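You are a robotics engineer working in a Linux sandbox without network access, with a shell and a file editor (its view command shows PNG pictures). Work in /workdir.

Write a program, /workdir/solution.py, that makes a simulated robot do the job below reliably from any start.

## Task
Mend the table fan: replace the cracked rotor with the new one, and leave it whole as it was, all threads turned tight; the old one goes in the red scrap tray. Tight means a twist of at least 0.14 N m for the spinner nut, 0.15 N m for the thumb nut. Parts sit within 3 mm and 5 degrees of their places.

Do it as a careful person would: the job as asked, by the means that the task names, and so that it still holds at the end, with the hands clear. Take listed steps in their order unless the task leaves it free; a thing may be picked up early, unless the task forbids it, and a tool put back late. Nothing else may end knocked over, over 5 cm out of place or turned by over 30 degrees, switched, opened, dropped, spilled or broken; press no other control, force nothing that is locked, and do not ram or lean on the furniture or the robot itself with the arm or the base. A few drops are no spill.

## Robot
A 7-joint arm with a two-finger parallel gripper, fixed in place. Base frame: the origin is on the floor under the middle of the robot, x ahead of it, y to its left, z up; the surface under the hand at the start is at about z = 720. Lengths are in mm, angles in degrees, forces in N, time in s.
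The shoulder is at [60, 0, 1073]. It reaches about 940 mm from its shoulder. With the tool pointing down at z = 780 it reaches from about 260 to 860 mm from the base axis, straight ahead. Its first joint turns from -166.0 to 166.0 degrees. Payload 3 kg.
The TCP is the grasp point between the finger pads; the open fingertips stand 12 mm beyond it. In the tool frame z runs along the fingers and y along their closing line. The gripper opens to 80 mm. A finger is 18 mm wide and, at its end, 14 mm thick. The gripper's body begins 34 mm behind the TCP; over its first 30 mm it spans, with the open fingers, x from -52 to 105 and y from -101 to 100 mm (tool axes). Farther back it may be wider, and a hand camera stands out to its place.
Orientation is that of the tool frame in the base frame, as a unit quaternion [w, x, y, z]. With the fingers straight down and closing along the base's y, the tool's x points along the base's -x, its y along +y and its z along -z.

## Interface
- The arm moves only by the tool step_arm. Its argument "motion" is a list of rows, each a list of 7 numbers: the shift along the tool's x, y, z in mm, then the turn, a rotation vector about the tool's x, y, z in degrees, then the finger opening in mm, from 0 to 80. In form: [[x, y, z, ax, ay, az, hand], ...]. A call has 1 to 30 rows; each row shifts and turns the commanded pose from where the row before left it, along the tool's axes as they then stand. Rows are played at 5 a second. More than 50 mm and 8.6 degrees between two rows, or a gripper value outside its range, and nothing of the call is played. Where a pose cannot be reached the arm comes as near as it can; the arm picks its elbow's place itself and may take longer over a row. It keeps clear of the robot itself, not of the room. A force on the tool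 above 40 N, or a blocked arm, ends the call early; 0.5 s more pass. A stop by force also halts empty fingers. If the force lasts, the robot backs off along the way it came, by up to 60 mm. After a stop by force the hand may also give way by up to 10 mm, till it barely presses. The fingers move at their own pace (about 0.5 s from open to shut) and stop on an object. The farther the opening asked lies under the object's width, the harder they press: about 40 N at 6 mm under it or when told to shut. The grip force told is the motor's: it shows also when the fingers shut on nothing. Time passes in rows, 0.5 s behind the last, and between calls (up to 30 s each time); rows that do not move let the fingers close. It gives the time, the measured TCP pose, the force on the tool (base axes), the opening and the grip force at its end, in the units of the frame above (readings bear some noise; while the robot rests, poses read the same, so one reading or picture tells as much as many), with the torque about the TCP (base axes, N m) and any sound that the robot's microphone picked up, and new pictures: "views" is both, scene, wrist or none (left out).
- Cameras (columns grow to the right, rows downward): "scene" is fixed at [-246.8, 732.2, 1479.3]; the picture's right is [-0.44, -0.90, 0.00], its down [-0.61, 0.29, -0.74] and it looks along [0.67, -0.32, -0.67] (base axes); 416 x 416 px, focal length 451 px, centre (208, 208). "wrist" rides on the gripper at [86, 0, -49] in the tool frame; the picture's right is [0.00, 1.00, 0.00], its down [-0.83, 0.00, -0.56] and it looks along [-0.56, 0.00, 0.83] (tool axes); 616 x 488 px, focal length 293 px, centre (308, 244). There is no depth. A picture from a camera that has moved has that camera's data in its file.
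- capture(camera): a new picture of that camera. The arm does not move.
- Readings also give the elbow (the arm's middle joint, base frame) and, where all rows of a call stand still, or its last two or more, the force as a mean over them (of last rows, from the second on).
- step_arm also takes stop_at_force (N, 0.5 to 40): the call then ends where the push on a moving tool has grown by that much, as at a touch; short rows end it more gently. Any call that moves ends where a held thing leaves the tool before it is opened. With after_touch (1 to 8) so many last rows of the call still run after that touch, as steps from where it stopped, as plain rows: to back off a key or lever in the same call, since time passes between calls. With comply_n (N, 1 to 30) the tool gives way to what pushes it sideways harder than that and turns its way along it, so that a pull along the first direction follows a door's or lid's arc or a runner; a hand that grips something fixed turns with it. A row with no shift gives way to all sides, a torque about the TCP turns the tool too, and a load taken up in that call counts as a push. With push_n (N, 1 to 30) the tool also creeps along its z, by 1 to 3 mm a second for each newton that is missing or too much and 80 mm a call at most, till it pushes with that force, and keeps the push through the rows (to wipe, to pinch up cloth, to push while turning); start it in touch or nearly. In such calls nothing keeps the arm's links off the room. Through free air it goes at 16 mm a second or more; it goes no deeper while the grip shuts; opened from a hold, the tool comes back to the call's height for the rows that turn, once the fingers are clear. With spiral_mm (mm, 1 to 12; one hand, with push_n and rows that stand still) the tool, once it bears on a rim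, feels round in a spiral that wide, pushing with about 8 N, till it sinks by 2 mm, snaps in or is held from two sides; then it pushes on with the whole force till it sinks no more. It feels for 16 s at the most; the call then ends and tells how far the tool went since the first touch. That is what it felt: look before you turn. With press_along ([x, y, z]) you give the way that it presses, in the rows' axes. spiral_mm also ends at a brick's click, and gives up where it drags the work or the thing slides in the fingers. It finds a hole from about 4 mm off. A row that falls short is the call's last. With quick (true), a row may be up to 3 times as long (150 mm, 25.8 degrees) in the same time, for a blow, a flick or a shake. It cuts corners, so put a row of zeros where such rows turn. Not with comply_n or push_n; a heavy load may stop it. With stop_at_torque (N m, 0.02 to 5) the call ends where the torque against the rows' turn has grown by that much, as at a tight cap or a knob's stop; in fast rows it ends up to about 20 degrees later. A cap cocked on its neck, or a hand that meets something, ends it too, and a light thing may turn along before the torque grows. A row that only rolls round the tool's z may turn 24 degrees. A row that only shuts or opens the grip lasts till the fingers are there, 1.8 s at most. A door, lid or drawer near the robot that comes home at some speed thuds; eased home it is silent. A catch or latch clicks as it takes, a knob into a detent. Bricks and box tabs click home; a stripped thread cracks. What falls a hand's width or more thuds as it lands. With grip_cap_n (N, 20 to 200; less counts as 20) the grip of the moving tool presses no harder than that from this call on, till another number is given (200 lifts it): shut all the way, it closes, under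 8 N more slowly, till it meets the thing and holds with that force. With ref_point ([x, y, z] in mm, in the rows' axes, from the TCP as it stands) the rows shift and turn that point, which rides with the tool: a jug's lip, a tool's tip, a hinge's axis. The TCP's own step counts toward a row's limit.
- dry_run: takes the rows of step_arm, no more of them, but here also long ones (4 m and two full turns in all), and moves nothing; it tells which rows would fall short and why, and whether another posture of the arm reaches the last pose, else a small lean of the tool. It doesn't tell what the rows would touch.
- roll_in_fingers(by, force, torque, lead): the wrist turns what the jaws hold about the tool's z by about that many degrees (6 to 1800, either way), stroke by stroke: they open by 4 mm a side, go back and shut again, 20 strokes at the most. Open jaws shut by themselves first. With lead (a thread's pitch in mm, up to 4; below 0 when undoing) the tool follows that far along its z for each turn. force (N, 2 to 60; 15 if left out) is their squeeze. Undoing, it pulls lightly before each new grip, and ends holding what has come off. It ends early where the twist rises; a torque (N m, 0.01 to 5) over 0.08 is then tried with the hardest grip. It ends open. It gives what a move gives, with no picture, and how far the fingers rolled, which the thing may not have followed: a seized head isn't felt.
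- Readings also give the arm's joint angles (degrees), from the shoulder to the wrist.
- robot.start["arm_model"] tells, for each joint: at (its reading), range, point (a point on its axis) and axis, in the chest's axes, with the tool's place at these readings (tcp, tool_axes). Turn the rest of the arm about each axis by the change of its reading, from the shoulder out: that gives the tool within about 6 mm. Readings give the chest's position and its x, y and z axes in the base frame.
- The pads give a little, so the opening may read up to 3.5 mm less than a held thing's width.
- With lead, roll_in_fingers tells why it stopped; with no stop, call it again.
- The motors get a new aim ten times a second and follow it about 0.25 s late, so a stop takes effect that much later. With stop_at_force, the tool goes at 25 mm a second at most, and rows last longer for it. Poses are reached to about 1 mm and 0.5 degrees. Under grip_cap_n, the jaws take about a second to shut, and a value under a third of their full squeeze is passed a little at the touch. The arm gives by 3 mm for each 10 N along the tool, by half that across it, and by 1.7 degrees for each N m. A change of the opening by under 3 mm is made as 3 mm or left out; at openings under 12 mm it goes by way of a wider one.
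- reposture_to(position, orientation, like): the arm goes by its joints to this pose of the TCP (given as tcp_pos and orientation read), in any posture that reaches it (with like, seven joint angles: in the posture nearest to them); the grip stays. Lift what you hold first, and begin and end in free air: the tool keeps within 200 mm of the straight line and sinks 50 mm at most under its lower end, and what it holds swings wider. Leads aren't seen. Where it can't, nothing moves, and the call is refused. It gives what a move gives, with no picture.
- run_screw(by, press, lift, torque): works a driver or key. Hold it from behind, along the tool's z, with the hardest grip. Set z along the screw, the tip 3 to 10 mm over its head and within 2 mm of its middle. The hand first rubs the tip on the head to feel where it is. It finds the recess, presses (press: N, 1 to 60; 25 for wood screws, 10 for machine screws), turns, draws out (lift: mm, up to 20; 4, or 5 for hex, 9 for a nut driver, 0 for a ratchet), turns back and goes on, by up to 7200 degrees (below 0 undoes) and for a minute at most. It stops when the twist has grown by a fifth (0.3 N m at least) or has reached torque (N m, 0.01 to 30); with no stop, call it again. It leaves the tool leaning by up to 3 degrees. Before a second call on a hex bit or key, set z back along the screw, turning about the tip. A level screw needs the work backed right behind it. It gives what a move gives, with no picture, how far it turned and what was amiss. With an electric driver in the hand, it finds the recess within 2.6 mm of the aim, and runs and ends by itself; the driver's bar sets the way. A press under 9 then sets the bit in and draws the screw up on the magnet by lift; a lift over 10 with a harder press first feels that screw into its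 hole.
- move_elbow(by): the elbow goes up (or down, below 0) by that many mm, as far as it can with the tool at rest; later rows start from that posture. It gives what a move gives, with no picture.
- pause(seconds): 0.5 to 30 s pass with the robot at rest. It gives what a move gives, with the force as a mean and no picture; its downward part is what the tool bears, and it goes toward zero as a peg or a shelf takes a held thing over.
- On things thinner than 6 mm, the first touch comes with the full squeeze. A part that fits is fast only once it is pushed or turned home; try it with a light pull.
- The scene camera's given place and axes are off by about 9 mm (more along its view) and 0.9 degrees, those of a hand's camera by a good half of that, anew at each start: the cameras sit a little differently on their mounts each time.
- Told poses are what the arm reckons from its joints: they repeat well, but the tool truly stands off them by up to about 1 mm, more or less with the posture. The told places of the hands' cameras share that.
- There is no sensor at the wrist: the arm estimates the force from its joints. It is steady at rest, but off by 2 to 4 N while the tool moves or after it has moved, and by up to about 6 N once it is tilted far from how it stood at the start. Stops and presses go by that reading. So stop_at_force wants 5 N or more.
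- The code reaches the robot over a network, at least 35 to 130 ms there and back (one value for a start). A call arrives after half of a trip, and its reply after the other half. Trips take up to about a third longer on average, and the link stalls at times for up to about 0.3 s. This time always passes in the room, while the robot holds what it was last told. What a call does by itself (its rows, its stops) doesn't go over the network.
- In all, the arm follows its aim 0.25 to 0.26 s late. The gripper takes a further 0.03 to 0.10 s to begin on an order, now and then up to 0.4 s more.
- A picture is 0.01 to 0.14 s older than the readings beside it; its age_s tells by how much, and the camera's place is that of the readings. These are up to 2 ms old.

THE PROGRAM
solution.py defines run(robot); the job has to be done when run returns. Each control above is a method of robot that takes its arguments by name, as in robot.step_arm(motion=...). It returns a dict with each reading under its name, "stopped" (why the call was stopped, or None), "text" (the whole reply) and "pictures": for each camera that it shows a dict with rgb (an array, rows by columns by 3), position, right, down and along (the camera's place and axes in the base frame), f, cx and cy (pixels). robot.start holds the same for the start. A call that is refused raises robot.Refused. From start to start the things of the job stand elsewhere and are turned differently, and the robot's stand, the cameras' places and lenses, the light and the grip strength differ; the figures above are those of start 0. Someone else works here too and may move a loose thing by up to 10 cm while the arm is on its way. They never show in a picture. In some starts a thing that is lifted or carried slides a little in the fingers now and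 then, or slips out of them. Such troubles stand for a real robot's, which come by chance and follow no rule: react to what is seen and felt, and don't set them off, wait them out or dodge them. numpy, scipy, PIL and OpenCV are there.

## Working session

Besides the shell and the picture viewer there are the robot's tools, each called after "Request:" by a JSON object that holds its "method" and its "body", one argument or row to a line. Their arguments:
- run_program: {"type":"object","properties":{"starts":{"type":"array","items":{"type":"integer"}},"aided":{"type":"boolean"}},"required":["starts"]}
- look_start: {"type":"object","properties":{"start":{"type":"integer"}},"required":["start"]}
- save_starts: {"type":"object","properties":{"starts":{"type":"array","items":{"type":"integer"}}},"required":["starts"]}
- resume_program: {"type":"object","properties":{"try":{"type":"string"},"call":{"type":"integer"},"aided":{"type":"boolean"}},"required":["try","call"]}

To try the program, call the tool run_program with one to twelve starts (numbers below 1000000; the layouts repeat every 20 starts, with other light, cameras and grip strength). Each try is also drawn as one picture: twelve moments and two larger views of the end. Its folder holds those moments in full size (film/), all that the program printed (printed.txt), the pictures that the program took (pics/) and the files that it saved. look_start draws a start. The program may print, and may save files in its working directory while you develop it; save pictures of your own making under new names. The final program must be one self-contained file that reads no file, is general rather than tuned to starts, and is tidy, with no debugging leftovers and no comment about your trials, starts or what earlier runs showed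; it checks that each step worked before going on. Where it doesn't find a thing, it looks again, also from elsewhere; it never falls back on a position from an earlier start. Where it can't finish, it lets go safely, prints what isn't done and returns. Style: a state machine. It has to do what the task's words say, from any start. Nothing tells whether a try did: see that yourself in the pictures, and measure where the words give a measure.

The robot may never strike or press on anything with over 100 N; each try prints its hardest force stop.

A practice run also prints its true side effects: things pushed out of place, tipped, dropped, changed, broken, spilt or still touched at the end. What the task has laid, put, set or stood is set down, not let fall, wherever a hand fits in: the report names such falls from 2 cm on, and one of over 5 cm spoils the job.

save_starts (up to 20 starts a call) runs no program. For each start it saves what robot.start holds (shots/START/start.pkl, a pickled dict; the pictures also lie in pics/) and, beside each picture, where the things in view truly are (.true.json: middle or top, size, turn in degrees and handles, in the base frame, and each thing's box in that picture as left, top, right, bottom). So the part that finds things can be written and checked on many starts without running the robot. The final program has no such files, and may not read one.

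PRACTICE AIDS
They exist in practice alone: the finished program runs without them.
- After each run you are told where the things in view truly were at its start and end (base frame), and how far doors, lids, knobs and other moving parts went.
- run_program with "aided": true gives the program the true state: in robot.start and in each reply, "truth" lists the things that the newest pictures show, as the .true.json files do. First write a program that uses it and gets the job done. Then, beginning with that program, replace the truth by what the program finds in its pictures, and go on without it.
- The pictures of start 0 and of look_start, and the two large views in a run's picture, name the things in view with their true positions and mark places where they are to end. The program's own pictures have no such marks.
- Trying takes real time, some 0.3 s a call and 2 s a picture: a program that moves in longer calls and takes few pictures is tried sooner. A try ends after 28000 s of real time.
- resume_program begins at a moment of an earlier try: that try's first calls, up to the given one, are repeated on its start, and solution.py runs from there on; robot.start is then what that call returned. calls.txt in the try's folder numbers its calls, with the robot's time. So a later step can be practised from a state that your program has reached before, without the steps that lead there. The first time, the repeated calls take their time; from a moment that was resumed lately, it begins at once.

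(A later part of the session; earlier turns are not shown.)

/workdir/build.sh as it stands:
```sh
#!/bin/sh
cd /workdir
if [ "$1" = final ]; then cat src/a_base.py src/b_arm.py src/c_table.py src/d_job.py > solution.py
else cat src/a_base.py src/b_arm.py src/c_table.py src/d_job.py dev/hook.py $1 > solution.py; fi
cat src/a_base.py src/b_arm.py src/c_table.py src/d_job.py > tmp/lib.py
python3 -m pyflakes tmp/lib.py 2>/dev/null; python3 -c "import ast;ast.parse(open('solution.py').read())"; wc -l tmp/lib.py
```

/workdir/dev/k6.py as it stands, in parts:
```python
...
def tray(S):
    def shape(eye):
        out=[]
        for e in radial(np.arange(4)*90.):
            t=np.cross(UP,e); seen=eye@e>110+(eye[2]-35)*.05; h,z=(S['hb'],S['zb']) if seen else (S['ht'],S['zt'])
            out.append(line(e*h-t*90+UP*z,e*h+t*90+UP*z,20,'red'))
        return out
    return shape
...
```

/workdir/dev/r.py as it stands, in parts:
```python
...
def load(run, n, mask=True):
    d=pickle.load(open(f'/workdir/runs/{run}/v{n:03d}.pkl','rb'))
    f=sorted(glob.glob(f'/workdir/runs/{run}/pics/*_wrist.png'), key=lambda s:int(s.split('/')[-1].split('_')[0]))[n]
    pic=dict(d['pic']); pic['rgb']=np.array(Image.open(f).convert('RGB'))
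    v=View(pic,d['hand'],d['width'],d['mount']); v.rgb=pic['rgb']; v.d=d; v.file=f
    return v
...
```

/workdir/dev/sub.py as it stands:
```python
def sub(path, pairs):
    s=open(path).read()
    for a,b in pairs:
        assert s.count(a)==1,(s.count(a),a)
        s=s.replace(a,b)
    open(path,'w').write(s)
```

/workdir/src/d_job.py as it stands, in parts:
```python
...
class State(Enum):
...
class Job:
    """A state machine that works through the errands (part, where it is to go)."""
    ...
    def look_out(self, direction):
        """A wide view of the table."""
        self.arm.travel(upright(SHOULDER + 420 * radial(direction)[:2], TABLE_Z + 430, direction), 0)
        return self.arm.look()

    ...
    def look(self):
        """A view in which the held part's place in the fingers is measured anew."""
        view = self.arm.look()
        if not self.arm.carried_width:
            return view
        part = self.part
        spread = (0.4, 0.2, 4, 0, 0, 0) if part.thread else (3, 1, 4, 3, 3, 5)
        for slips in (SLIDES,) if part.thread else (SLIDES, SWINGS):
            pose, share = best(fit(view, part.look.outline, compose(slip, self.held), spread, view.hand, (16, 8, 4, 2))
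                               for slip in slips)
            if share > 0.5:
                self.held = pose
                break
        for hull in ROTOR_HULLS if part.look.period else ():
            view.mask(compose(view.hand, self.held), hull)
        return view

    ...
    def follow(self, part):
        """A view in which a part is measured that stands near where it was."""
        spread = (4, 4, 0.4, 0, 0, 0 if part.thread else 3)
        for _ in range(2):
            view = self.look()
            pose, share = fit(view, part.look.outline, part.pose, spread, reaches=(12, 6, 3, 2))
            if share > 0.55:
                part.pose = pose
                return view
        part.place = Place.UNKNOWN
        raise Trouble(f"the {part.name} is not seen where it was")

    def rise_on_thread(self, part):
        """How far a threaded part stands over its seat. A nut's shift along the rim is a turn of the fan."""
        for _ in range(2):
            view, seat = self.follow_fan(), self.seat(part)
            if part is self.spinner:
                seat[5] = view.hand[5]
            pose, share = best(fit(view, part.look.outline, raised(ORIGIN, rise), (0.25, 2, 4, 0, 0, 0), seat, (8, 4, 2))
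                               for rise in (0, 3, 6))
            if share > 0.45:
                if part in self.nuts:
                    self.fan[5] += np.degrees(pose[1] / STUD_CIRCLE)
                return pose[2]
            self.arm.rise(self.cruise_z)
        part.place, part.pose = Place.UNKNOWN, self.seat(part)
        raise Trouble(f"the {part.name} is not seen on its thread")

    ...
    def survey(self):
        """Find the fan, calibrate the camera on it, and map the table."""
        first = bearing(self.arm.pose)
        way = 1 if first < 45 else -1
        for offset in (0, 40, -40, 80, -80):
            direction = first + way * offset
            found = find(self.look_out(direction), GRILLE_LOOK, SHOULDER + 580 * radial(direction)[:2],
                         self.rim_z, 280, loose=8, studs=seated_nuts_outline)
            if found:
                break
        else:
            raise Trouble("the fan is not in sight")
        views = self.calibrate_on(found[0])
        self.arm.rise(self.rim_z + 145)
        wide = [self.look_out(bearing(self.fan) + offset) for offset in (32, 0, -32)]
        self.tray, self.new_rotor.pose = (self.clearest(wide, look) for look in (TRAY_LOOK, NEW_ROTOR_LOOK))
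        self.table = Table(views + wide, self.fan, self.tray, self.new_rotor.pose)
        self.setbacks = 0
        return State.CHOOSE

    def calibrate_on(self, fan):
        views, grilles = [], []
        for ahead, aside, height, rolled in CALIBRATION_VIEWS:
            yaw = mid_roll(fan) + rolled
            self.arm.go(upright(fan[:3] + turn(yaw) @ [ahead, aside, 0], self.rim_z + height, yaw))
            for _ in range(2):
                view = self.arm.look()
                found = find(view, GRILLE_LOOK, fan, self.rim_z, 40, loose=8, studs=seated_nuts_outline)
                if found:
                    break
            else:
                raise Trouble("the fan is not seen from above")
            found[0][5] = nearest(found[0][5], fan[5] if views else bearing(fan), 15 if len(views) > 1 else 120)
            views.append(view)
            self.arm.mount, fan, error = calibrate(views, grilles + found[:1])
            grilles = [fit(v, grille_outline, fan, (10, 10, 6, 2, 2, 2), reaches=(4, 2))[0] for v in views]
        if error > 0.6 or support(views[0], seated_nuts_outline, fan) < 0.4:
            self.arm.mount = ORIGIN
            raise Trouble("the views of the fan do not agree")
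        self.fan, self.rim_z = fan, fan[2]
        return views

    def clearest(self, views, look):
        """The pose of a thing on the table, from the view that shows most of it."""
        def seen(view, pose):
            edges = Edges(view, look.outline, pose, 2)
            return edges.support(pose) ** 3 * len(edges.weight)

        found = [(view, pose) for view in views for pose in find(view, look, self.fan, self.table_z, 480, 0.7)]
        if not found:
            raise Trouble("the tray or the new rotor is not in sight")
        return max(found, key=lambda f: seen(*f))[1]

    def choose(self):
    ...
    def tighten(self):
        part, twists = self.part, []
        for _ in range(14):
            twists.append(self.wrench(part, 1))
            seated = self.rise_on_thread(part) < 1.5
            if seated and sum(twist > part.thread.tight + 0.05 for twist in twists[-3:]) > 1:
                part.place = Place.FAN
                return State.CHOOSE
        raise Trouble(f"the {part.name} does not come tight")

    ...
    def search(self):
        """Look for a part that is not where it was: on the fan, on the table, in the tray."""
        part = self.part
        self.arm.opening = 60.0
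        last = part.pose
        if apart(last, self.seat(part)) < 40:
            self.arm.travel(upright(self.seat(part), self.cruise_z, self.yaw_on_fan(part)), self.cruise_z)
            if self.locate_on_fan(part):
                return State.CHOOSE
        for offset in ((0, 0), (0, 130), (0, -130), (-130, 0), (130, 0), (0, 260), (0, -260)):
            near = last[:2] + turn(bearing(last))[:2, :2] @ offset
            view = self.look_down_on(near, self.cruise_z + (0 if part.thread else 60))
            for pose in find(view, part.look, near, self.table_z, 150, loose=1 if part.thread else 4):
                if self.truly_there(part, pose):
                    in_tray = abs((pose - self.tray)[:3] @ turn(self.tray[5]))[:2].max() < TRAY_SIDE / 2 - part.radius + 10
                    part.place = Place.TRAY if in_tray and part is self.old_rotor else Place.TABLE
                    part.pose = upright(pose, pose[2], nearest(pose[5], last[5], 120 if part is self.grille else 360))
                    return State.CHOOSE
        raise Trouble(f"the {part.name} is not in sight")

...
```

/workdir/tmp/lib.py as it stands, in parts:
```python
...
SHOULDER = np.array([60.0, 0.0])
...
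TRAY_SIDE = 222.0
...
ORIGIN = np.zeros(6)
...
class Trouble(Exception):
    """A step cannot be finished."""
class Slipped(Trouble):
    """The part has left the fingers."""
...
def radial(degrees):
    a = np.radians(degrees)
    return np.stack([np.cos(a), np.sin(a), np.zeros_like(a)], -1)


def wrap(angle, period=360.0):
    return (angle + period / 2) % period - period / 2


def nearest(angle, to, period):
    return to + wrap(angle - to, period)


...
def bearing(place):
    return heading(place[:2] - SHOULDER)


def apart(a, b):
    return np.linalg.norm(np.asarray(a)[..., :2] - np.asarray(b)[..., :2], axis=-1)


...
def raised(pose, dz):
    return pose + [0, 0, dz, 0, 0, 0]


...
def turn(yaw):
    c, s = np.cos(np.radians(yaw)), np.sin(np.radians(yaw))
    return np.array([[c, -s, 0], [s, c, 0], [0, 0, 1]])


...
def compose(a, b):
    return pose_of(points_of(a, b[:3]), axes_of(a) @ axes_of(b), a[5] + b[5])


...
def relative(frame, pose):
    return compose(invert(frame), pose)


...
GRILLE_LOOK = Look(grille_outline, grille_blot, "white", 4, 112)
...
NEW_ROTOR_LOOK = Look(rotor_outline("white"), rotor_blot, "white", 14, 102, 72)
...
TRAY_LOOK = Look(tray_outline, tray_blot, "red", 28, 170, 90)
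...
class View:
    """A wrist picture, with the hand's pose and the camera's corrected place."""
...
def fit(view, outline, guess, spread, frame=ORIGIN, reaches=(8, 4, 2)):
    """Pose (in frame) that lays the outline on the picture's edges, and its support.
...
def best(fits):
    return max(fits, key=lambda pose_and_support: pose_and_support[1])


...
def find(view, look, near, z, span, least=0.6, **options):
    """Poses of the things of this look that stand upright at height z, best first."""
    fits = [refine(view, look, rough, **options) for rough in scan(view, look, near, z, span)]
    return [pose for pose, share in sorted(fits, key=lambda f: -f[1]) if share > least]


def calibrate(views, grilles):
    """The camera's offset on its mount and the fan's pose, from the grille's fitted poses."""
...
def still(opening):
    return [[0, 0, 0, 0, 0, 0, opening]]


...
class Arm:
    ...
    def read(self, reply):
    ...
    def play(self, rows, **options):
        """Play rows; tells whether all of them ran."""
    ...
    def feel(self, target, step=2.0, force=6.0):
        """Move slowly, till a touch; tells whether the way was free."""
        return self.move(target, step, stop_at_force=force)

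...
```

View /workdir/tmp/m.png

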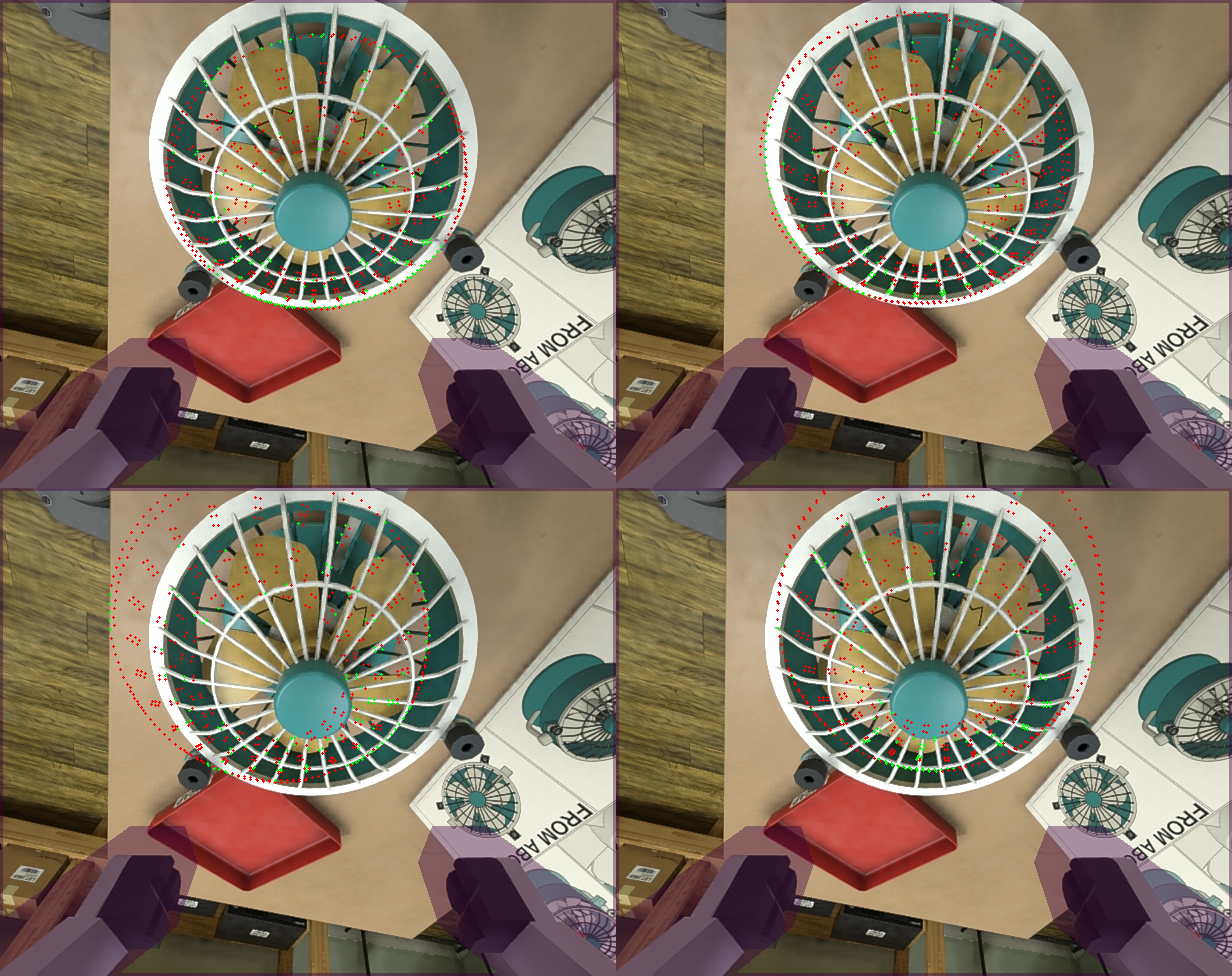

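```bash
cd /workdir; cp -r src src_012; cat > tmp/e2.py <<'E'
import sys; sys.path.insert(0,'dev')
from sub import sub
sub('src/d_job.py', [
('''            found = find(self.look_out(direction), GRILLE_LOOK, SHOULDER + 580 * radial(direction)[:2],
                         self.rim_z, 280, loose=8, studs=seated_nuts_outline)
            if found:
                break
        else:
            raise Trouble("the fan is not in sight")
        views = self.calibrate_on(found[0])
''','''            fan = self.closed_fan_in(self.look_out(direction), SHOULDER + 580 * radial(direction)[:2], 280)
            if fan is not None:
                break
        else:
            raise Trouble("the fan is not in sight")
        views = self.calibrate_on(fan)
'''),
('''    def calibrate_on(self, fan):
''','''    def closed_fan_in(self, view, near, span):
        """The closed fan's pose, or None. To a camera off its place the fan seems higher or lower."""
        for off in (0, 7, -7, 14, -14, 21, -21):
            found = find(view, GRILLE_LOOK, near, self.rim_z + off, span, loose=8, studs=seated_nuts_outline)
            if found:
                return found[0]
        return None

    def calibrate_on(self, fan):
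'''),
('''            for _ in range(2):
                view = self.arm.look()
                found = find(view, GRILLE_LOOK, fan, self.rim_z, 40, loose=8, studs=seated_nuts_outline)
                if found:
                    break
            else:
                raise Trouble("the fan is not seen from above")
            found[0][5] = nearest(found[0][5], fan[5] if views else bearing(fan), 15 if len(views) > 1 else 120)
            views.append(view)
            self.arm.mount, fan, error = calibrate(views, grilles + found[:1])
''','''            view = self.arm.look()
            seen = self.closed_fan_in(view, fan, 40)
            if seen is None:
                continue
            seen[5] = nearest(seen[5], fan[5] if views else bearing(fan), 15 if len(views) > 1 else 120)
            views.append(view)
            self.arm.mount, fan, error = calibrate(views, grilles + [seen])
'''),
('''        if error > 0.6 or support''','''        if len(views) < 4 or error > 0.6 or support'''),
])
E
python3 tmp/e2.py; ./build.sh; nproc; cat > dev/z1.py <<'E'
from r import *
import lib, re, time
from multiprocessing import Pool
class FakeArm:
    def __init__(s, run, d):
        s.run, s.n, s.d, s.mount = run, 0, d, ORIGIN; s.pose=ORIGIN
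    def go(s,t): pass
    def look(s):
        s.n+=1; v=load(s.run,s.n); pic=dict(v.d['pic']); pic['rgb']=v.rgb
        A=np.array([pic['right'],pic['down'],pic['along']],float).T
        e=np.array(pic['position'],float)+A@s.true[:3]; A=A@cv2.Rodrigues(np.radians(s.true[3:]))[0]
        A2=A@cv2.Rodrigues(np.radians(s.d[3:]))[0].T
        pic['position']=e-A2@s.d[:3]; pic['right'],pic['down'],pic['along']=A2.T
        return View(pic,v.d['hand'],v.d['width'],s.mount)
def one(a):
    run,seed=a; cv2.setNumThreads(1)
    rng=np.random.default_rng(seed)
    d=np.r_[rng.uniform(-12,12,2), rng.choice([-1,1])*rng.uniform(8,20), rng.uniform(-1.5,1.5,3)]
    ref=load(run,7).d
    J=Job.__new__(Job); J.arm=FakeArm(run,d); J.arm.true=ref['mount']; J.rim_z=855.0
    t=time.process_time()
    v=J.arm.look(); fan=J.closed_fan_in(v, SHOULDER+580*radial(bearing(v.hand))[:2],280)
    if fan is None: return f'{run} {d} no wide find'
    try: V=J.calibrate_on(fan)
    except Trouble as e: return f'{run} {d} TROUBLE {e} {fan}'
    em=J.arm.mount-d; ef=J.fan-ref['fan']; ef[5]=wrap(ef[5],120)
    bad=abs(em[:3]).max()>0.5 or abs(em[3:]).max()>0.15 or abs(ef).max()>0.5 or len(V)<5
    return f'{run} {d} {"BAD" if bad else "ok"} n{len(V)} {em} {ef} {time.process_time()-t:.0f}s'
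if __name__=='__main__':
    runs=[f.split('/')[-2] for f in sorted(glob.glob('/workdir/runs/01[12]_*/log.txt')) if re.search(r'LOOK6 [^\n]*\n[^\n]*\n *= mount',open(f).read())]
    with Pool(int(sys.argv[2])) as P: R=P.map(one,[(r,1000*k+i) for k in range(int(sys.argv[1])) for i,r in enumerate(runs)])
    print(len(runs),'runs',sum(' ok ' in r for r in R),'ok of',len(R))
    for r in [r for r in R if ' ok ' not in r][:40]+[r for r in R if ' ok ' in r][:4]: print(r)
E
cd dev; OMP_NUM_THREADS=1 OPENBLAS_NUM_THREADS=1 timeout 570 python3 z1.py 3 $(nproc)
```

```text
1460 tmp/lib.py
2
16 runs 48 ok of 48
011_start101 [ 3.3 -5.5 -8.2  0.9  1.2  0.3] ok n5 [ 0.0  0.0  0.0  0.0 -0.0  0.0] [-0.0 -0.0 -0.0 -0.0 -0.0 -0.0] 9s
011_start102 [  0.3  10.8 -19.4  -0.6  -0.2   1.0] ok n5 [ 0.0 -0.0  0.0  0.0  0.0 -0.0] [ 0.0  0.0 -0.0  0.0 -0.0  0.0] 15s
011_start107 [-5.7 -4.8 -9.1  0.3  0.7 -0.9] ok n5 [ 0.0  0.0  0.0  0.0 -0.0  0.0] [-0.0 -0.0 -0.0 -0.0 -0.0 -0.0] 7s
011_start109 [ -9.9  -6.3 -15.0  -1.2  -0.2  -0.1] ok n5 [ 0.0  0.0  0.0  0.0 -0.0  0.0] [-0.0 -0.0 -0.0 -0.0 -0.0 -0.0] 8s
```

```bash
cd /workdir; cat > dev/rep.sh <<'E'
#!/bin/bash
for d in runs/$1_start*; do s=${d##*start}; echo -n "$s: "; awk '/^[A-Z_]+ #/{ if(st!="" && w!="") printf("%s[%d: %s %s r%s] ", st, n, a, b, r); st=($1=="TIGHTEN")?substr($4,1,2):""; w=""; n=0} /= wrench/{w=$3; n++; a=b; b=$3} /= rise_on/{r=$3} END{printf ""}' $d/log.txt; echo " spirals $(grep -c 'rn/m' $d/log.txt) $(grep '^!!' $d/log.txt | cut -c4-60 | tr '\n' ';')$(grep -o 'heard.*' $d/log.txt | tr '\n' ';')"; done
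echo "lowest supports:"; for k in "follow_fan grille" "follow_fan housing" "follow nut" "follow spinner" "follow grille" "follow  " "pick_up nut" "pick_up spinner" "pick_up grille" "pick_up  " "lift_off grille" "lift_off housing" "set_down tray" "find_stud stud"; do echo "$k: $(grep -h "fit $k" runs/$1_start*/log.txt | awk '{print $NF}' | sort -n | head -6 | tr '\n' ' ')"; done
E
chmod +x dev/rep.sh; dev/rep.sh 012; n=$(grep -n "^  #181 " runs/012_start211/log.txt | head -1 | cut -d: -f1); sed -n "$((n-6)),$((n+16))p" runs/012_start211/log.txt | grep -v 'fit best' | cut -c1-175; awk '/^PICK_UP.*spinner nut LOOSE/{p=1} /^SET_DOWN/{if(p) exit} p' runs/012_start200/log.txt | cut -c1-150
```

```text
200: sp[2: 0.30 0.21 r-0.09] th[2: 0.27 0.59 r0.24] th[3: 0.32 0.34 r0.08] th[3: 0.35 0.50 r-0.06]  spirals 0 
203: sp[3: 0.46 0.49 r-0.11] th[2: 0.56 0.40 r-0.22] th[5: 0.29 0.33 r-0.11] th[12: -0.11 0.52 r-0.06]  spirals 0 
204: sp[2: 0.47 0.38 r0.09] th[3: 0.43 0.37 r0.42] th[2: 0.45 0.33 r0.16] th[4: 0.47 0.43 r-0.07]  spirals 0 
205: sp[2: 0.22 0.32 r-0.03] th[12: 0.21 0.49 r0.15] th[3: 0.47 0.28 r0.14] th[6: 0.09 0.31 r-0.02]  spirals 0 
206:  spirals 0 survey: Trouble the fan is not seen from above;survey: Trouble the fan is not seen from above;survey: Trouble the fan is not seen from above;survey: Trouble the fan is not seen from above;survey: Trouble the fan is not seen from above;
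208: sp[2: 0.37 0.51 r0.02] th[3: 0.40 0.44 r0.17] th[2: 0.33 0.36 r0.28] th[2: 0.32 0.48 r-0.16]  spirals 0 
210: sp[2: 0.26 0.44 r-0.06] th[2: 0.35 0.45 r-0.14] th[2: 0.27 0.53 r0.11] th[3: 0.33 0.56 r-0.08]  spirals 0 
211: sp[2: 0.24 0.34 r-0.09] th[2: 0.56 0.45 r-0.16] th[3: 0.37 0.49 r0.06] th[7: 0.45 0.43 r0.03]  spirals 0 pick_up: Slipped the part has slipped out of the fingers;
214: sp[3: -0.04 0.31 r-0.08] th[2: 0.32 0.21 r0.05] th[12: 0.24 0.32 r-0.02] th[3: 0.30 0.61 r-0.20]  spirals 0 
215: sp[3: 0.23 0.24 r-0.03] th[6: 0.36 0.50 r-0.13] th[12: 0.34 0.45 r0.05] th[4: 0.40 0.40 r0.00]  spirals 1 
216: sp[2: 0.45 0.50 r-0.16] th[4: 0.53 0.46 r-0.16] th[8: 0.21 0.36 r-0.19] th[5: 0.21 0.30 r-0.17]  spirals 0 
219: sp[2: 0.28 0.30 r0.05] th[3: 0.34 0.68 r-0.03] th[2: 0.27 0.30 r0.15] th[2: 0.30 0.51 r0.01]  spirals 0 
lowest supports:
follow_fan grille: 0.61 0.61 0.62 0.62 0.63 0.64 
follow_fan housing: 0.45 0.46 0.46 0.46 0.47 0.47 
follow nut: 0.71 0.79 0.81 0.81 0.82 0.83 
follow spinner: 0.90 0.90 0.91 0.93 0.95 0.95 
follow grille: 0.73 0.75 0.76 0.77 0.78 0.80 
follow  : 0.63 0.65 0.67 0.68 0.68 0.70 
pick_up nut: 0.69 0.77 0.82 0.82 0.82 0.83 
pick_up spinner: 0.65 0.69 0.73 0.74 0.78 0.82 
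pick_up grille: 0.78 0.79 0.79 0.79 0.81 0.82 
pick_up  : 0.64 0.65 0.65 0.67 0.68 0.70 
lift_off grille: 0.78 0.79 0.80 0.81 0.81 0.83 
lift_off housing: 0.82 0.84 0.84 0.84 0.85 0.86 
set_down tray: 0.70 0.75 0.81 0.97 0.97 1.00 
find_stud stud: 0.81 0.85 0.85 0.89 0.89 0.89 
      fit follow grille [341.8 371.0 855.1   0.0   0.0  45.3] 0.86
  #177 441s 1r [341.5 371.2 893.2   0.1   0.1 105.4] F [ 0.6  0.6 -0.4] Tz0.12 w41.6 ff36.5  
  #178 442s LOOK64 [341.5 371.2 893.2   0.0   0.3 105.4] F [ 0.4 -0.1  0.1] Tz0.04 w41.6 ff36.7  
      fit pick_up grille [ -0.3   0.2 -38.1  -0.2   0.1 -60.1] 0.88
  #179 443s 4rf [341.6 370.8 897.5  -0.0   0.2 105.4] F [ 1.6  1.1 -2.4] Tz-0.01 w41.6 ff36.7  
  #180 445s 3rf [341.0 370.8 912.5  -0.0   0.2 105.4] F [-0.4  1.5  0.5] Tz0.15 w41.6 ff36.5  
  #181 446s 1r [340.6 371.0 952.6   0.3  -0.1 105.5] F [-0.5  0.0  0.2] Tz0.14 w0.0 ff29.2  STOP stopped in row 1: the held thing left the tool; the commanded pose is now t
!! pick_up: Slipped the part has slipped out of the fingers
BACK_OFF #181 rt1815 grille UNKNOWN > TABLE
  #182 447s 1r [340.7 371.2 952.8   0.3  -0.0 105.5] F [0.2 0.1 0.2] Tz0.14 w49.7 ff0.1  
CHOOSE #182 rt1817 grille UNKNOWN > TABLE
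SEARCH #182 rt1817 grille UNKNOWN > TABLE
  #183 448s 1r [342.1 370.5 923.6   0.2   0.0 105.1] F [-1.4  0.1 -0.7] Tz0.19 w59.8 ff0.1  
  #184 449s LOOK65 [342.0 370.6 923.8   0.1   0.1 105.2] F [-1.4  0.1 -0.6] Tz0.19 w59.8 ff0.0  
      fit locate_on_fan grille [342.0 371.4 855.1  -0.0   0.0 105.3] 0.96
CHOOSE #184 rt1823 grille FAN > TABLE
PICK_UP #184 rt1823 grille FAN > TABLE
  #185 450s LOOK66 [342.0 370.6 923.7   0.1   0.1 105.2] F [-1.4  0.1 -0.6] Tz0.18 w59.8 ff0.2  
      fit follow_fan grille [342.0 371.4 855.1  -0.0   0.0  45.3] 0.96
  #186 452s 7rf [341.5 371.2 892.9   0.1   0.1 105.2] F [-0.9  0.7  1.2] Tz0.14 w59.8 ff0.1  
  #187 453s LOOK67 [341.4 371.1 892.9   0.1   0.1 105.2] F [-0.9  0.6  1.4] Tz0.14 w59.8 ff0.1  
      fit follow grille [341.8 371.4 855.0   0.0   0.0  45.3] 0.83
  #188 454s 1r [341.7 371.0 893.0   0.1   0.1 105.1] F [-0.9  0.9  0.9] Tz0.03 w41.6 ff36.7  
PICK_UP #221 rt2219 spinner nut LOOSE > TABLE
  #222 551s 11r [484.8 442.0 871.8  -0.3  -0.1 211.3] F [ 0.2 -0.6 -0.5] Tz0.01 w30.4 ff44.8  
  #223 552s 1r [484.8 442.0 871.9  -0.2  -0.3 211.1] F [ 0.0 -0.4 -0.5] Tz0.0 w30.4 ff44.6  
  #224 553s LOOK79 [484.8 442.0 871.8  -0.3  -0.2 211.1] F [ 0.0 -0.3 -0.6] Tz0.0 w30.4 ff45.2  
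      fit pick_up spinner [   0.9   -0.3  -18.1   -0.3   -0.2 -164.1] 0.85
  #225 554s 4rf [484.7 442.0 876.2  -0.3  -0.2 211.1] F [-0.3 -1.0 -1.3] Tz0.06 w30.4 ff45.1  
  #226 555s LOOK80 [484.6 442.1 876.0  -0.3  -0.2 211.1] F [-0.4 -0.8 -1.3] Tz0.06 w30.4 ff44.8  
      fit lift_off housing [484.7 442.3 854.6   0.1   0.0  47.0] 0.88
  #227 557s 3rf [484.3 442.2 889.5  -0.2  -0.3 211.1] F [ 0.4 -2.2 -0.3] Tz-0.17 w30.4 ff44.9  
  #228 558s 1r [484.8 441.8 931.7  -0.3  -0.2 211.1] F [ 0.5 -0.8 -0.8] Tz0.02 w30.4 ff45.4  
  #229 558s LOOK81 [484.5 442.2 931.6  -0.3  -0.2 211.1] F [ 0.2 -0.8 -0.1] Tz0.01 w30.4 ff45.5  
      fit best spinner [   0.9   -0.3  -17.9   -0.3   -0.2 -164.1] 0.28
      fit best spinner [   0.9   -0.4  -24.7   -0.3   -0.2 -164.1] 0.15
CHOOSE #229 rt2278 spinner nut HAND > TABLE
```

```bash
cd /workdir; cat > dev/z2.py <<'E'
import re,glob,sys,numpy as np
from PIL import Image
import cv2
print('run    bright noise sharp| fanG fanH fanHv | rot nut spin gril | riseN riseS | tray rotor')
for f in sorted(sum((glob.glob(f'/workdir/runs/{p}_start*/log.txt') for p in sys.argv[1:]),[])):
    M={}; st=''; cur=[]
    def add(k,v): M.setdefault(k,[]).append(v)
    for l in open(f):
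        if re.match(r'[A-Z_]+ #',l): st=l
        m=re.match(r'\s+fit (\S+) (\S*) \[.*\] (\S+)',l)
        if m:
            w,o,q=m[1],m[2],float(m[3])
            if w=='follow_fan': add('fanG' if o=='grille' else 'fanHv' if 'grille' in st else 'fanH',q)
            if w=='follow': add({'':'rot','nut':'nut','spinner':'spin','grille':'gril'}[o],q)
            if w=='best': cur.append(q)
        if 'LOOK' in l: cur=[]
        if '= rise_on' in l: add('riseS' if 'spinner' in st else 'riseN',max(cur[-3:]))
        if st.startswith('SURVEY') and '= mount' in l: M['on']=[1]
        if st.startswith('SURVEY') and 'on' in M:
            m=re.match(r'\s+find (red|white) \[\(array\(.*?\), ([\d.]+)\)',l)
            if m: add('tray' if m[1]=='red' else 'rotor',float(m[2]))
    im=np.array(Image.open(sorted(glob.glob(f[:-7]+'pics/*_wrist.png'))[2]).convert('L')).astype(np.float32)
    hp=im-cv2.GaussianBlur(im,(0,0),1.5); g=np.hypot(*np.gradient(im))
    s=f'{f[14:-8].replace("_start"," "):8s} {im.mean():4.0f} {np.percentile(abs(hp),25):.2f} {np.percentile(g,99.5):3.0f} |'
    for k in 'fanG fanH fanHv rot nut spin gril riseN riseS'.split(): s+=f' {min(M[k]):.2f}' if k in M else '  -  '
    for k in ('tray','rotor'): s+=f' {max(M[k]):.2f}x{len(M[k])}' if k in M else ' - '
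    print(s)
E
python3 dev/z2.py 011 012
```

```text
run    bright noise sharp| fanG fanH fanHv | rot nut spin gril | riseN riseS | tray rotor
011 101   121 0.51  97 | 0.62 0.86 0.62 0.79 0.82 0.88 0.88 0.71 0.74 1.00x2 1.00x2
011 102   115 0.65 112 | 0.66 0.75 0.57 0.74 0.76 0.97 0.86 0.72 0.76 0.89x2 1.00x2
011 107   141 0.92  91 | 0.74 0.83 0.48 0.71 0.94 1.00 0.11 0.67 0.83 1.00x2 1.00x2
011 108   133 0.98 111 | 0.61 0.85 0.62 0.70 0.88 0.95 0.87 0.75 0.69 0.89x2 1.00x2
011 109   125 0.45  73 | 0.69 0.84 0.46 0.69 0.74 0.95 0.83 0.57 0.52 0.89x2 1.00x2
011 110   138 0.56  68 | 0.67 0.77 0.55 0.61 0.76 1.00 0.84 0.68 0.72 0.89x2 1.00x2
011 111   137 0.43  79 | 0.65 0.67 0.54 0.68 0.92 0.98 0.81 0.54 0.66 0.89x2 1.00x2
011 112   144 1.03  68 | 0.71 0.82 0.50 0.73 0.78 0.98 0.84 0.76 0.67 0.89x2 1.00x2
011 113   133 0.92 114 | 0.70 0.88 0.47 0.78 0.76 0.97 0.84 0.61 0.79 1.00x2 1.00x2
011 114   124 0.41  67 | 0.64 0.80 0.53 0.72 0.86 0.84 0.82 0.72 0.66 1.00x2 1.00x2
011 117   142 0.98  83 | 0.68 0.89 0.51 0.81 0.71 1.00 0.86 0.57 0.84 0.90x2 1.00x2
011 118   115 0.52  83 | 0.64 0.87 0.56 0.71 0.89 0.90 0.85 0.67 0.72 1.00x2 1.00x2
012 200   117 0.60  68 | 0.68 0.85 0.62 0.70 0.79 0.90 0.80 0.57 0.69 0.89x2 1.00x2
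012 203   107 1.01  73 | 0.66 0.73 0.47 0.74 0.88 0.98 0.83 0.68 0.64 0.90x2 1.00x2
012 204   135 0.44  57 | 0.71 0.89 0.49 0.63 0.90 1.00 0.82 0.72 0.71 0.80x2 1.00x2
012 205   147 0.61  75 | 0.62 0.72 0.46 0.68 0.86 0.98 0.77 0.67 0.76 1.00x2 1.00x2
012 206   127 0.57  94 |  -    -    -    -    -    -    -    -    -   -  - 
012 208   134 0.51  92 | 0.64 0.78 0.50 0.77 0.81 0.95 0.78 0.67 0.60 0.89x2 1.00x2
012 210   130 0.46 112 | 0.70 0.88 0.58 0.71 0.89 0.90 0.87 0.68 0.79 0.89x2 1.00x2
012 211   136 0.90 107 | 0.65 0.82 0.56 0.68 0.83 0.91 0.83 0.60 0.67 0.89x2 1.00x2
012 214   129 0.67  83 | 0.61 0.84 0.49 0.65 0.71 1.00 0.84 0.69 0.78 1.00x2 1.00x2
012 215   134 1.06 105 | 0.65 0.79 0.50 0.77 0.83 0.95 0.73 0.51 0.76 1.00x2 1.00x3
012 216   148 0.54  69 | 0.70 0.79 0.45 0.71 0.85 1.00 0.84 0.67 0.78 0.89x2 1.00x2
012 219   118 0.95  87 | 0.66 0.64 0.57 0.67 0.81 1.00 0.76 0.59 0.72 0.89x2 1.00x2
```

```bash
cd /workdir; cat > tmp/e3.py <<'E'
import sys; sys.path.insert(0,'dev')
from sub import sub
sub('src/d_job.py', [
('''        wide = [self.look_out(bearing(self.fan) + offset) for offset in (32, 0, -32)]
        self.tray, self.new_rotor.pose = (self.clearest(wide, look) for look in (TRAY_LOOK, NEW_ROTOR_LOOK))
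''','''        wide = []
        for offsets in ((32, 0, -32), (-60, -16, 16, 60)):
            wide += [self.look_out(bearing(self.fan) + offset) for offset in offsets]
            self.tray, self.new_rotor.pose = (self.clearest(wide, look) for look in (TRAY_LOOK, NEW_ROTOR_LOOK))
            if self.tray is not None and self.new_rotor.pose is not None:
                break
        else:
            raise Trouble("the tray or the new rotor is not in sight")
'''),
('''        """The pose of a thing on the table, from the view that shows most of it."""''',
 '''        """The pose of a thing on the table, from the view that shows most of it, or None."""'''),
('''        if not found:
            raise Trouble("the tray or the new rotor is not in sight")
        return max(found, key=lambda f: seen(*f))[1]
''','''        return max(found, key=lambda f: seen(*f))[1] if found else None
'''),
('''            if share > 0.55:
                part.pose = pose''','''            if share > 0.5:
                part.pose = pose'''),
('''        part, twists = self.part, []
        for _ in range(14):''','''        """Wrench a part till two of three strokes show its twist, with a margin for the reading's noise."""
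        part, twists = self.part, []
        for _ in range(20):'''),
("part.thread.tight + 0.05", "part.thread.tight + 0.1"),
('''            pose, share = best(fit(view, part.look.outline, compose(slip, self.held), spread, view.hand, (16, 8, 4, 2))
                               for slip in slips)
''','''            guesses = [compose(slip, self.held) for slip in slips]
            pose, share = best(fit(view, part.look.outline, g, spread, view.hand, (16, 8, 4, 2)) for g in guesses)
'''),
('''            pose, share = best(fit(view, part.look.outline, raised(ORIGIN, rise), (0.25, 2, 4, 0, 0, 0), seat, (8, 4, 2))
                               for rise in (0, 3, 6))
''','''            pose, share = best(fit(view, part.look.outline, raised(ORIGIN, rise), (0.25, 2, 4, 0, 0, 0), seat)
                               for rise in (0, 3, 6))
'''),
('''                    in_tray = abs((pose - self.tray)[:3] @ turn(self.tray[5]))[:2].max() < TRAY_SIDE / 2 - part.radius + 10
''','''                    off_tray = abs(relative(self.tray, pose)[:2]).max()
                    in_tray = off_tray < TRAY_SIDE / 2 - part.radius + 10
'''),
])
E
python3 tmp/e3.py; ./build.sh; awk 'length>120{print FILENAME":"FNR": "length}' src/*.py; timeout 500 python3 dev/mock.py | grep -c Traceback; cat dev/mock.py | head -70
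```

```text
1466 tmp/lib.py
0
import sys,pickle,random; sys.path.insert(0,'tmp'); sys.path.insert(0,'dev')
import lib; from lib import *
import m1
def make(s,slip=0.,seed=0,mover=0.):
    rnd=random.Random(seed)
    V,fan=m1.load(s); _,_,tray,rot=pickle.load(open('tmp/tables.pkl','rb'))[s]
    table=Table(V,fan,tray,rot); fan=upright(fan,855,45.)
    class O:
        def __init__(s,look,pose,w,top,pitch=0,travel=0,seat=None): s.look,s.pose,s.w,s.top,s.pitch,s.travel,s.seat=look,pose,w,top,pitch,travel,seat; s.rise=0 if pitch else None; s.tw=.2
    seats=[compose(fan,upright(114*radial(a),4.5)) for a in (0.,120.,240.)]
    W=[O(NUT_LOOK,p.copy(),21,15,1,6,p) for p in seats]+[O(GRILLE_LOOK,fan.copy(),42,40),O(SPINNER_LOOK,raised(fan,-9),31,19,1.25,7.4,raised(fan,-9)),O(OLD_ROTOR_LOOK,raised(fan,-47),42,38),O(NEW_ROTOR_LOOK,upright(rot,720),42,38)]
    fixed=[O(HOUSING_LOOK,fan,0,0),O(TRAY_LOOK,upright(tray,720,tray[5]),0,0)]
    def floor(o):
        if o.look is NUT_LOOK:
            for p in seats:
                if apart(p,o.pose)<2: return p[2]+6,p
        elif apart(o.pose,fan)<2: return {GRILLE_LOOK:855,SPINNER_LOOK:853.4}.get(o.look,808),raised(fan,-9)
        return (724 if apart(o.pose,tray)<100 else 720),None
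    class R:
        class Refused(Exception): pass
        def __init__(s): s.p=upright([360,330],1060,0); s.o=80; s.h=None; s.t=0; s.n=0; s.tz=0; s.start=s.rep(None)
        def rep(s,st):
            q=Rotation.from_matrix(axes_of(s.p)@FLIP).as_quat(); j=bearing(s.p)-s.p[5]
            assert -205<j<115,('roll',j); assert apart(s.p,SHOULDER)<800+3.6*tilt_of(s.p),('reach',s.p)
            return dict(tcp_pos=s.p[:3].copy(),orientation=[q[3],*q[:3]],gripper_width=s.h.w if s.h else s.o,stopped=st,wrist_torque=[0,0,s.tz],pictures={'wrist':None},**{'joint angles':[0]*6+[j]})
        def drop(s):
            o=s.h; s.h=None; s.tz=0
            if o.rise is None:
                z,p=floor(o); o.pose=upright(o.pose,z,o.pose[5])
                if o.pitch and p is not None: o.rise=o.travel; o.seat=p; o.pose[:2]=p[:2]
        def step_arm(s,motion,stop_at_force=None,stop_at_torque=None,**k):
            assert 1<=len(motion)<=30; s.t+=.6; s.n+=1
            for r in motion:
                r=np.array(r); pure=not r[[0,1,3,4]].any(); s.t+=.2+.4*(r[6]!=s.o)
                assert np.linalg.norm(r[:3])<=50 and np.linalg.norm(r[3:6])<=(24 if pure else 8.6) and 0<=r[6]<=80,r
                s.o=r[6]
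                if s.h and s.o>s.h.w: s.drop()
                if not s.h:
                    for o in W:
                        if s.o<o.w and apart(o.pose,s.p)<5+tilt_of(s.p) and -5<s.p[2]-o.pose[2]-o.top<10: s.h=o; s.rel=relative(s.p,o.pose)
                T=axes_of(s.p)@FLIP; p=pose_of(s.p[:3]+T@r[:3],T@Rotation.from_rotvec(r[3:6],degrees=True).as_matrix()@FLIP,s.p[5]); o=s.h
                if o and o.pitch and o.rise is None and floor(o)[1] is not None and o.pose[2]<floor(o)[0]+.1 and p[5]<s.p[5]-10: o.rise=o.travel; o.seat=floor(o)[1]
                if o and o.rise is not None and not(o.rise>=o.travel and p[2]>s.p[2]+1):
                    if p[2]>s.p[2]+1: return s.rep('force')
                    o.rise=np.clip(o.rise-o.pitch*(s.p[5]-p[5])/360,0,o.travel); o.pose=raised(o.seat,o.rise); s.tz=.3*(o.rise==0 and p[5]<s.p[5]); s.p=p; s.rel=relative(p,o.pose)
                    if s.tz and stop_at_torque: return s.rep('torque')
                    continue
                s.p=p
                if o:
                    o.rise=None; o.pose=compose(p,s.rel); z,_=floor(o)
                    if o.pose[2]<z: assert stop_at_force; s.p=raised(p,z-o.pose[2]); o.pose=compose(s.p,s.rel); return s.rep('force')
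                    if rnd.random()<slip and apart(o.pose,fan)>200: s.drop(); return s.rep('left')
                elif rnd.random()<mover:
                    for o in W:
                        if o.pose[2]<721 and apart(o.pose,p)<20 and p[2]>o.pose[2]+o.top+15: o.pose[:2]+=[rnd.uniform(-60,60),rnd.uniform(-60,60)]
            return s.rep(None)
    class Vw:
        def __init__(s,pic,hand,w,m): s.hand=hand
        def mask(s,*a): pass
    def ffit(view,outline,guess,spread,frame=ORIGIN,reaches=None):
        if outline is stud_outline: return guess,.9
        g=compose(frame,guess); o=min([o for o in W+fixed if o.look.outline is outline],key=lambda o:np.linalg.norm((o.pose-g)[:3]))
        if np.linalg.norm((o.pose-g)[:3])>12: return guess,.1
        p=relative(frame,o.pose); p[5]=nearest(p[5],guess[5],120) if spread[5] else guess[5]; return p,.9
    def ffind(view,look,near,z,span,least=0,**k): return [o.pose.copy() for o in W+fixed if o.look is look and apart(o.pose,near)<span*1.2 and abs(o.pose[2]-z)<6]
    lib.View=Vw; lib.triangulate=lambda v,o,g:g; lib.fit=ffit; lib.find=ffind; lib.scan=ffind; lib.refine=lambda v,l,r,**k:(r,.9); lib.support=lambda *a:.9; lib.calibrate=lambda v,g:(ORIGIN,fan.copy(),.1); lib.Table=lambda *a:table
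    lib.Job.clearest=lambda s,v,look:ffind(None,look,fan,720,500)[0]
    r=R(); j=lib.Job(r); tr=[]
    ob=j.back_off
    def bo(): tr.append(str(j.trouble)); return ob()
```

```bash
cd /workdir; cat > dev/drop.py <<'E'

# ---- fault injection (practice only)
_rng = np.random.default_rng()
_dropped = []
_lift_off = Job.lift_off
def _drop_lift(self, part):
    if not part.thread or part in _dropped: return _lift_off(self, part)
    _dropped.append(part); arm = self.arm
    h = _rng.uniform(8, 50); start = arm.pose
    arm.feel(raised(start, 5), 1.5, 7)
    arm.feel(raised(start, min(h, 15)), 5, 10)
    if h > 15: arm.go(raised(start, h))
    arm.carried_width = None
    arm.play(still(part.width + 3) * 2 + [[0, 0, -25, 0, 0, 0, part.width + 3]] + still(0))
    arm.look()
    T = [t for t in arm.reply.get('truth') or [] if t['name'] == part.name]
    seat = self.seat(part)
    T = sorted(T, key=lambda t: apart(t['centre'], seat))[:1]
    print('DROP', part.name, f'h{h:.0f}', [(np.round(relative(seat, np.r_[t.get('handles', [t['centre']])[0][:2], t['foot_top_z'][0], 0, 0, 0])[:3]), t['tilt']) for t in T])
    raise Slipped('injected')
Job.lift_off = _drop_lift
_choose = Job.choose
def _end_choose(self):
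    s = _choose(self)
    return State.DONE if self.errands and self.part is self.old_rotor else s
Job.choose = _end_choose
MOST_SETBACKS = 2
E
./build.sh dev/drop.py
```

```text
1466 tmp/lib.py
```

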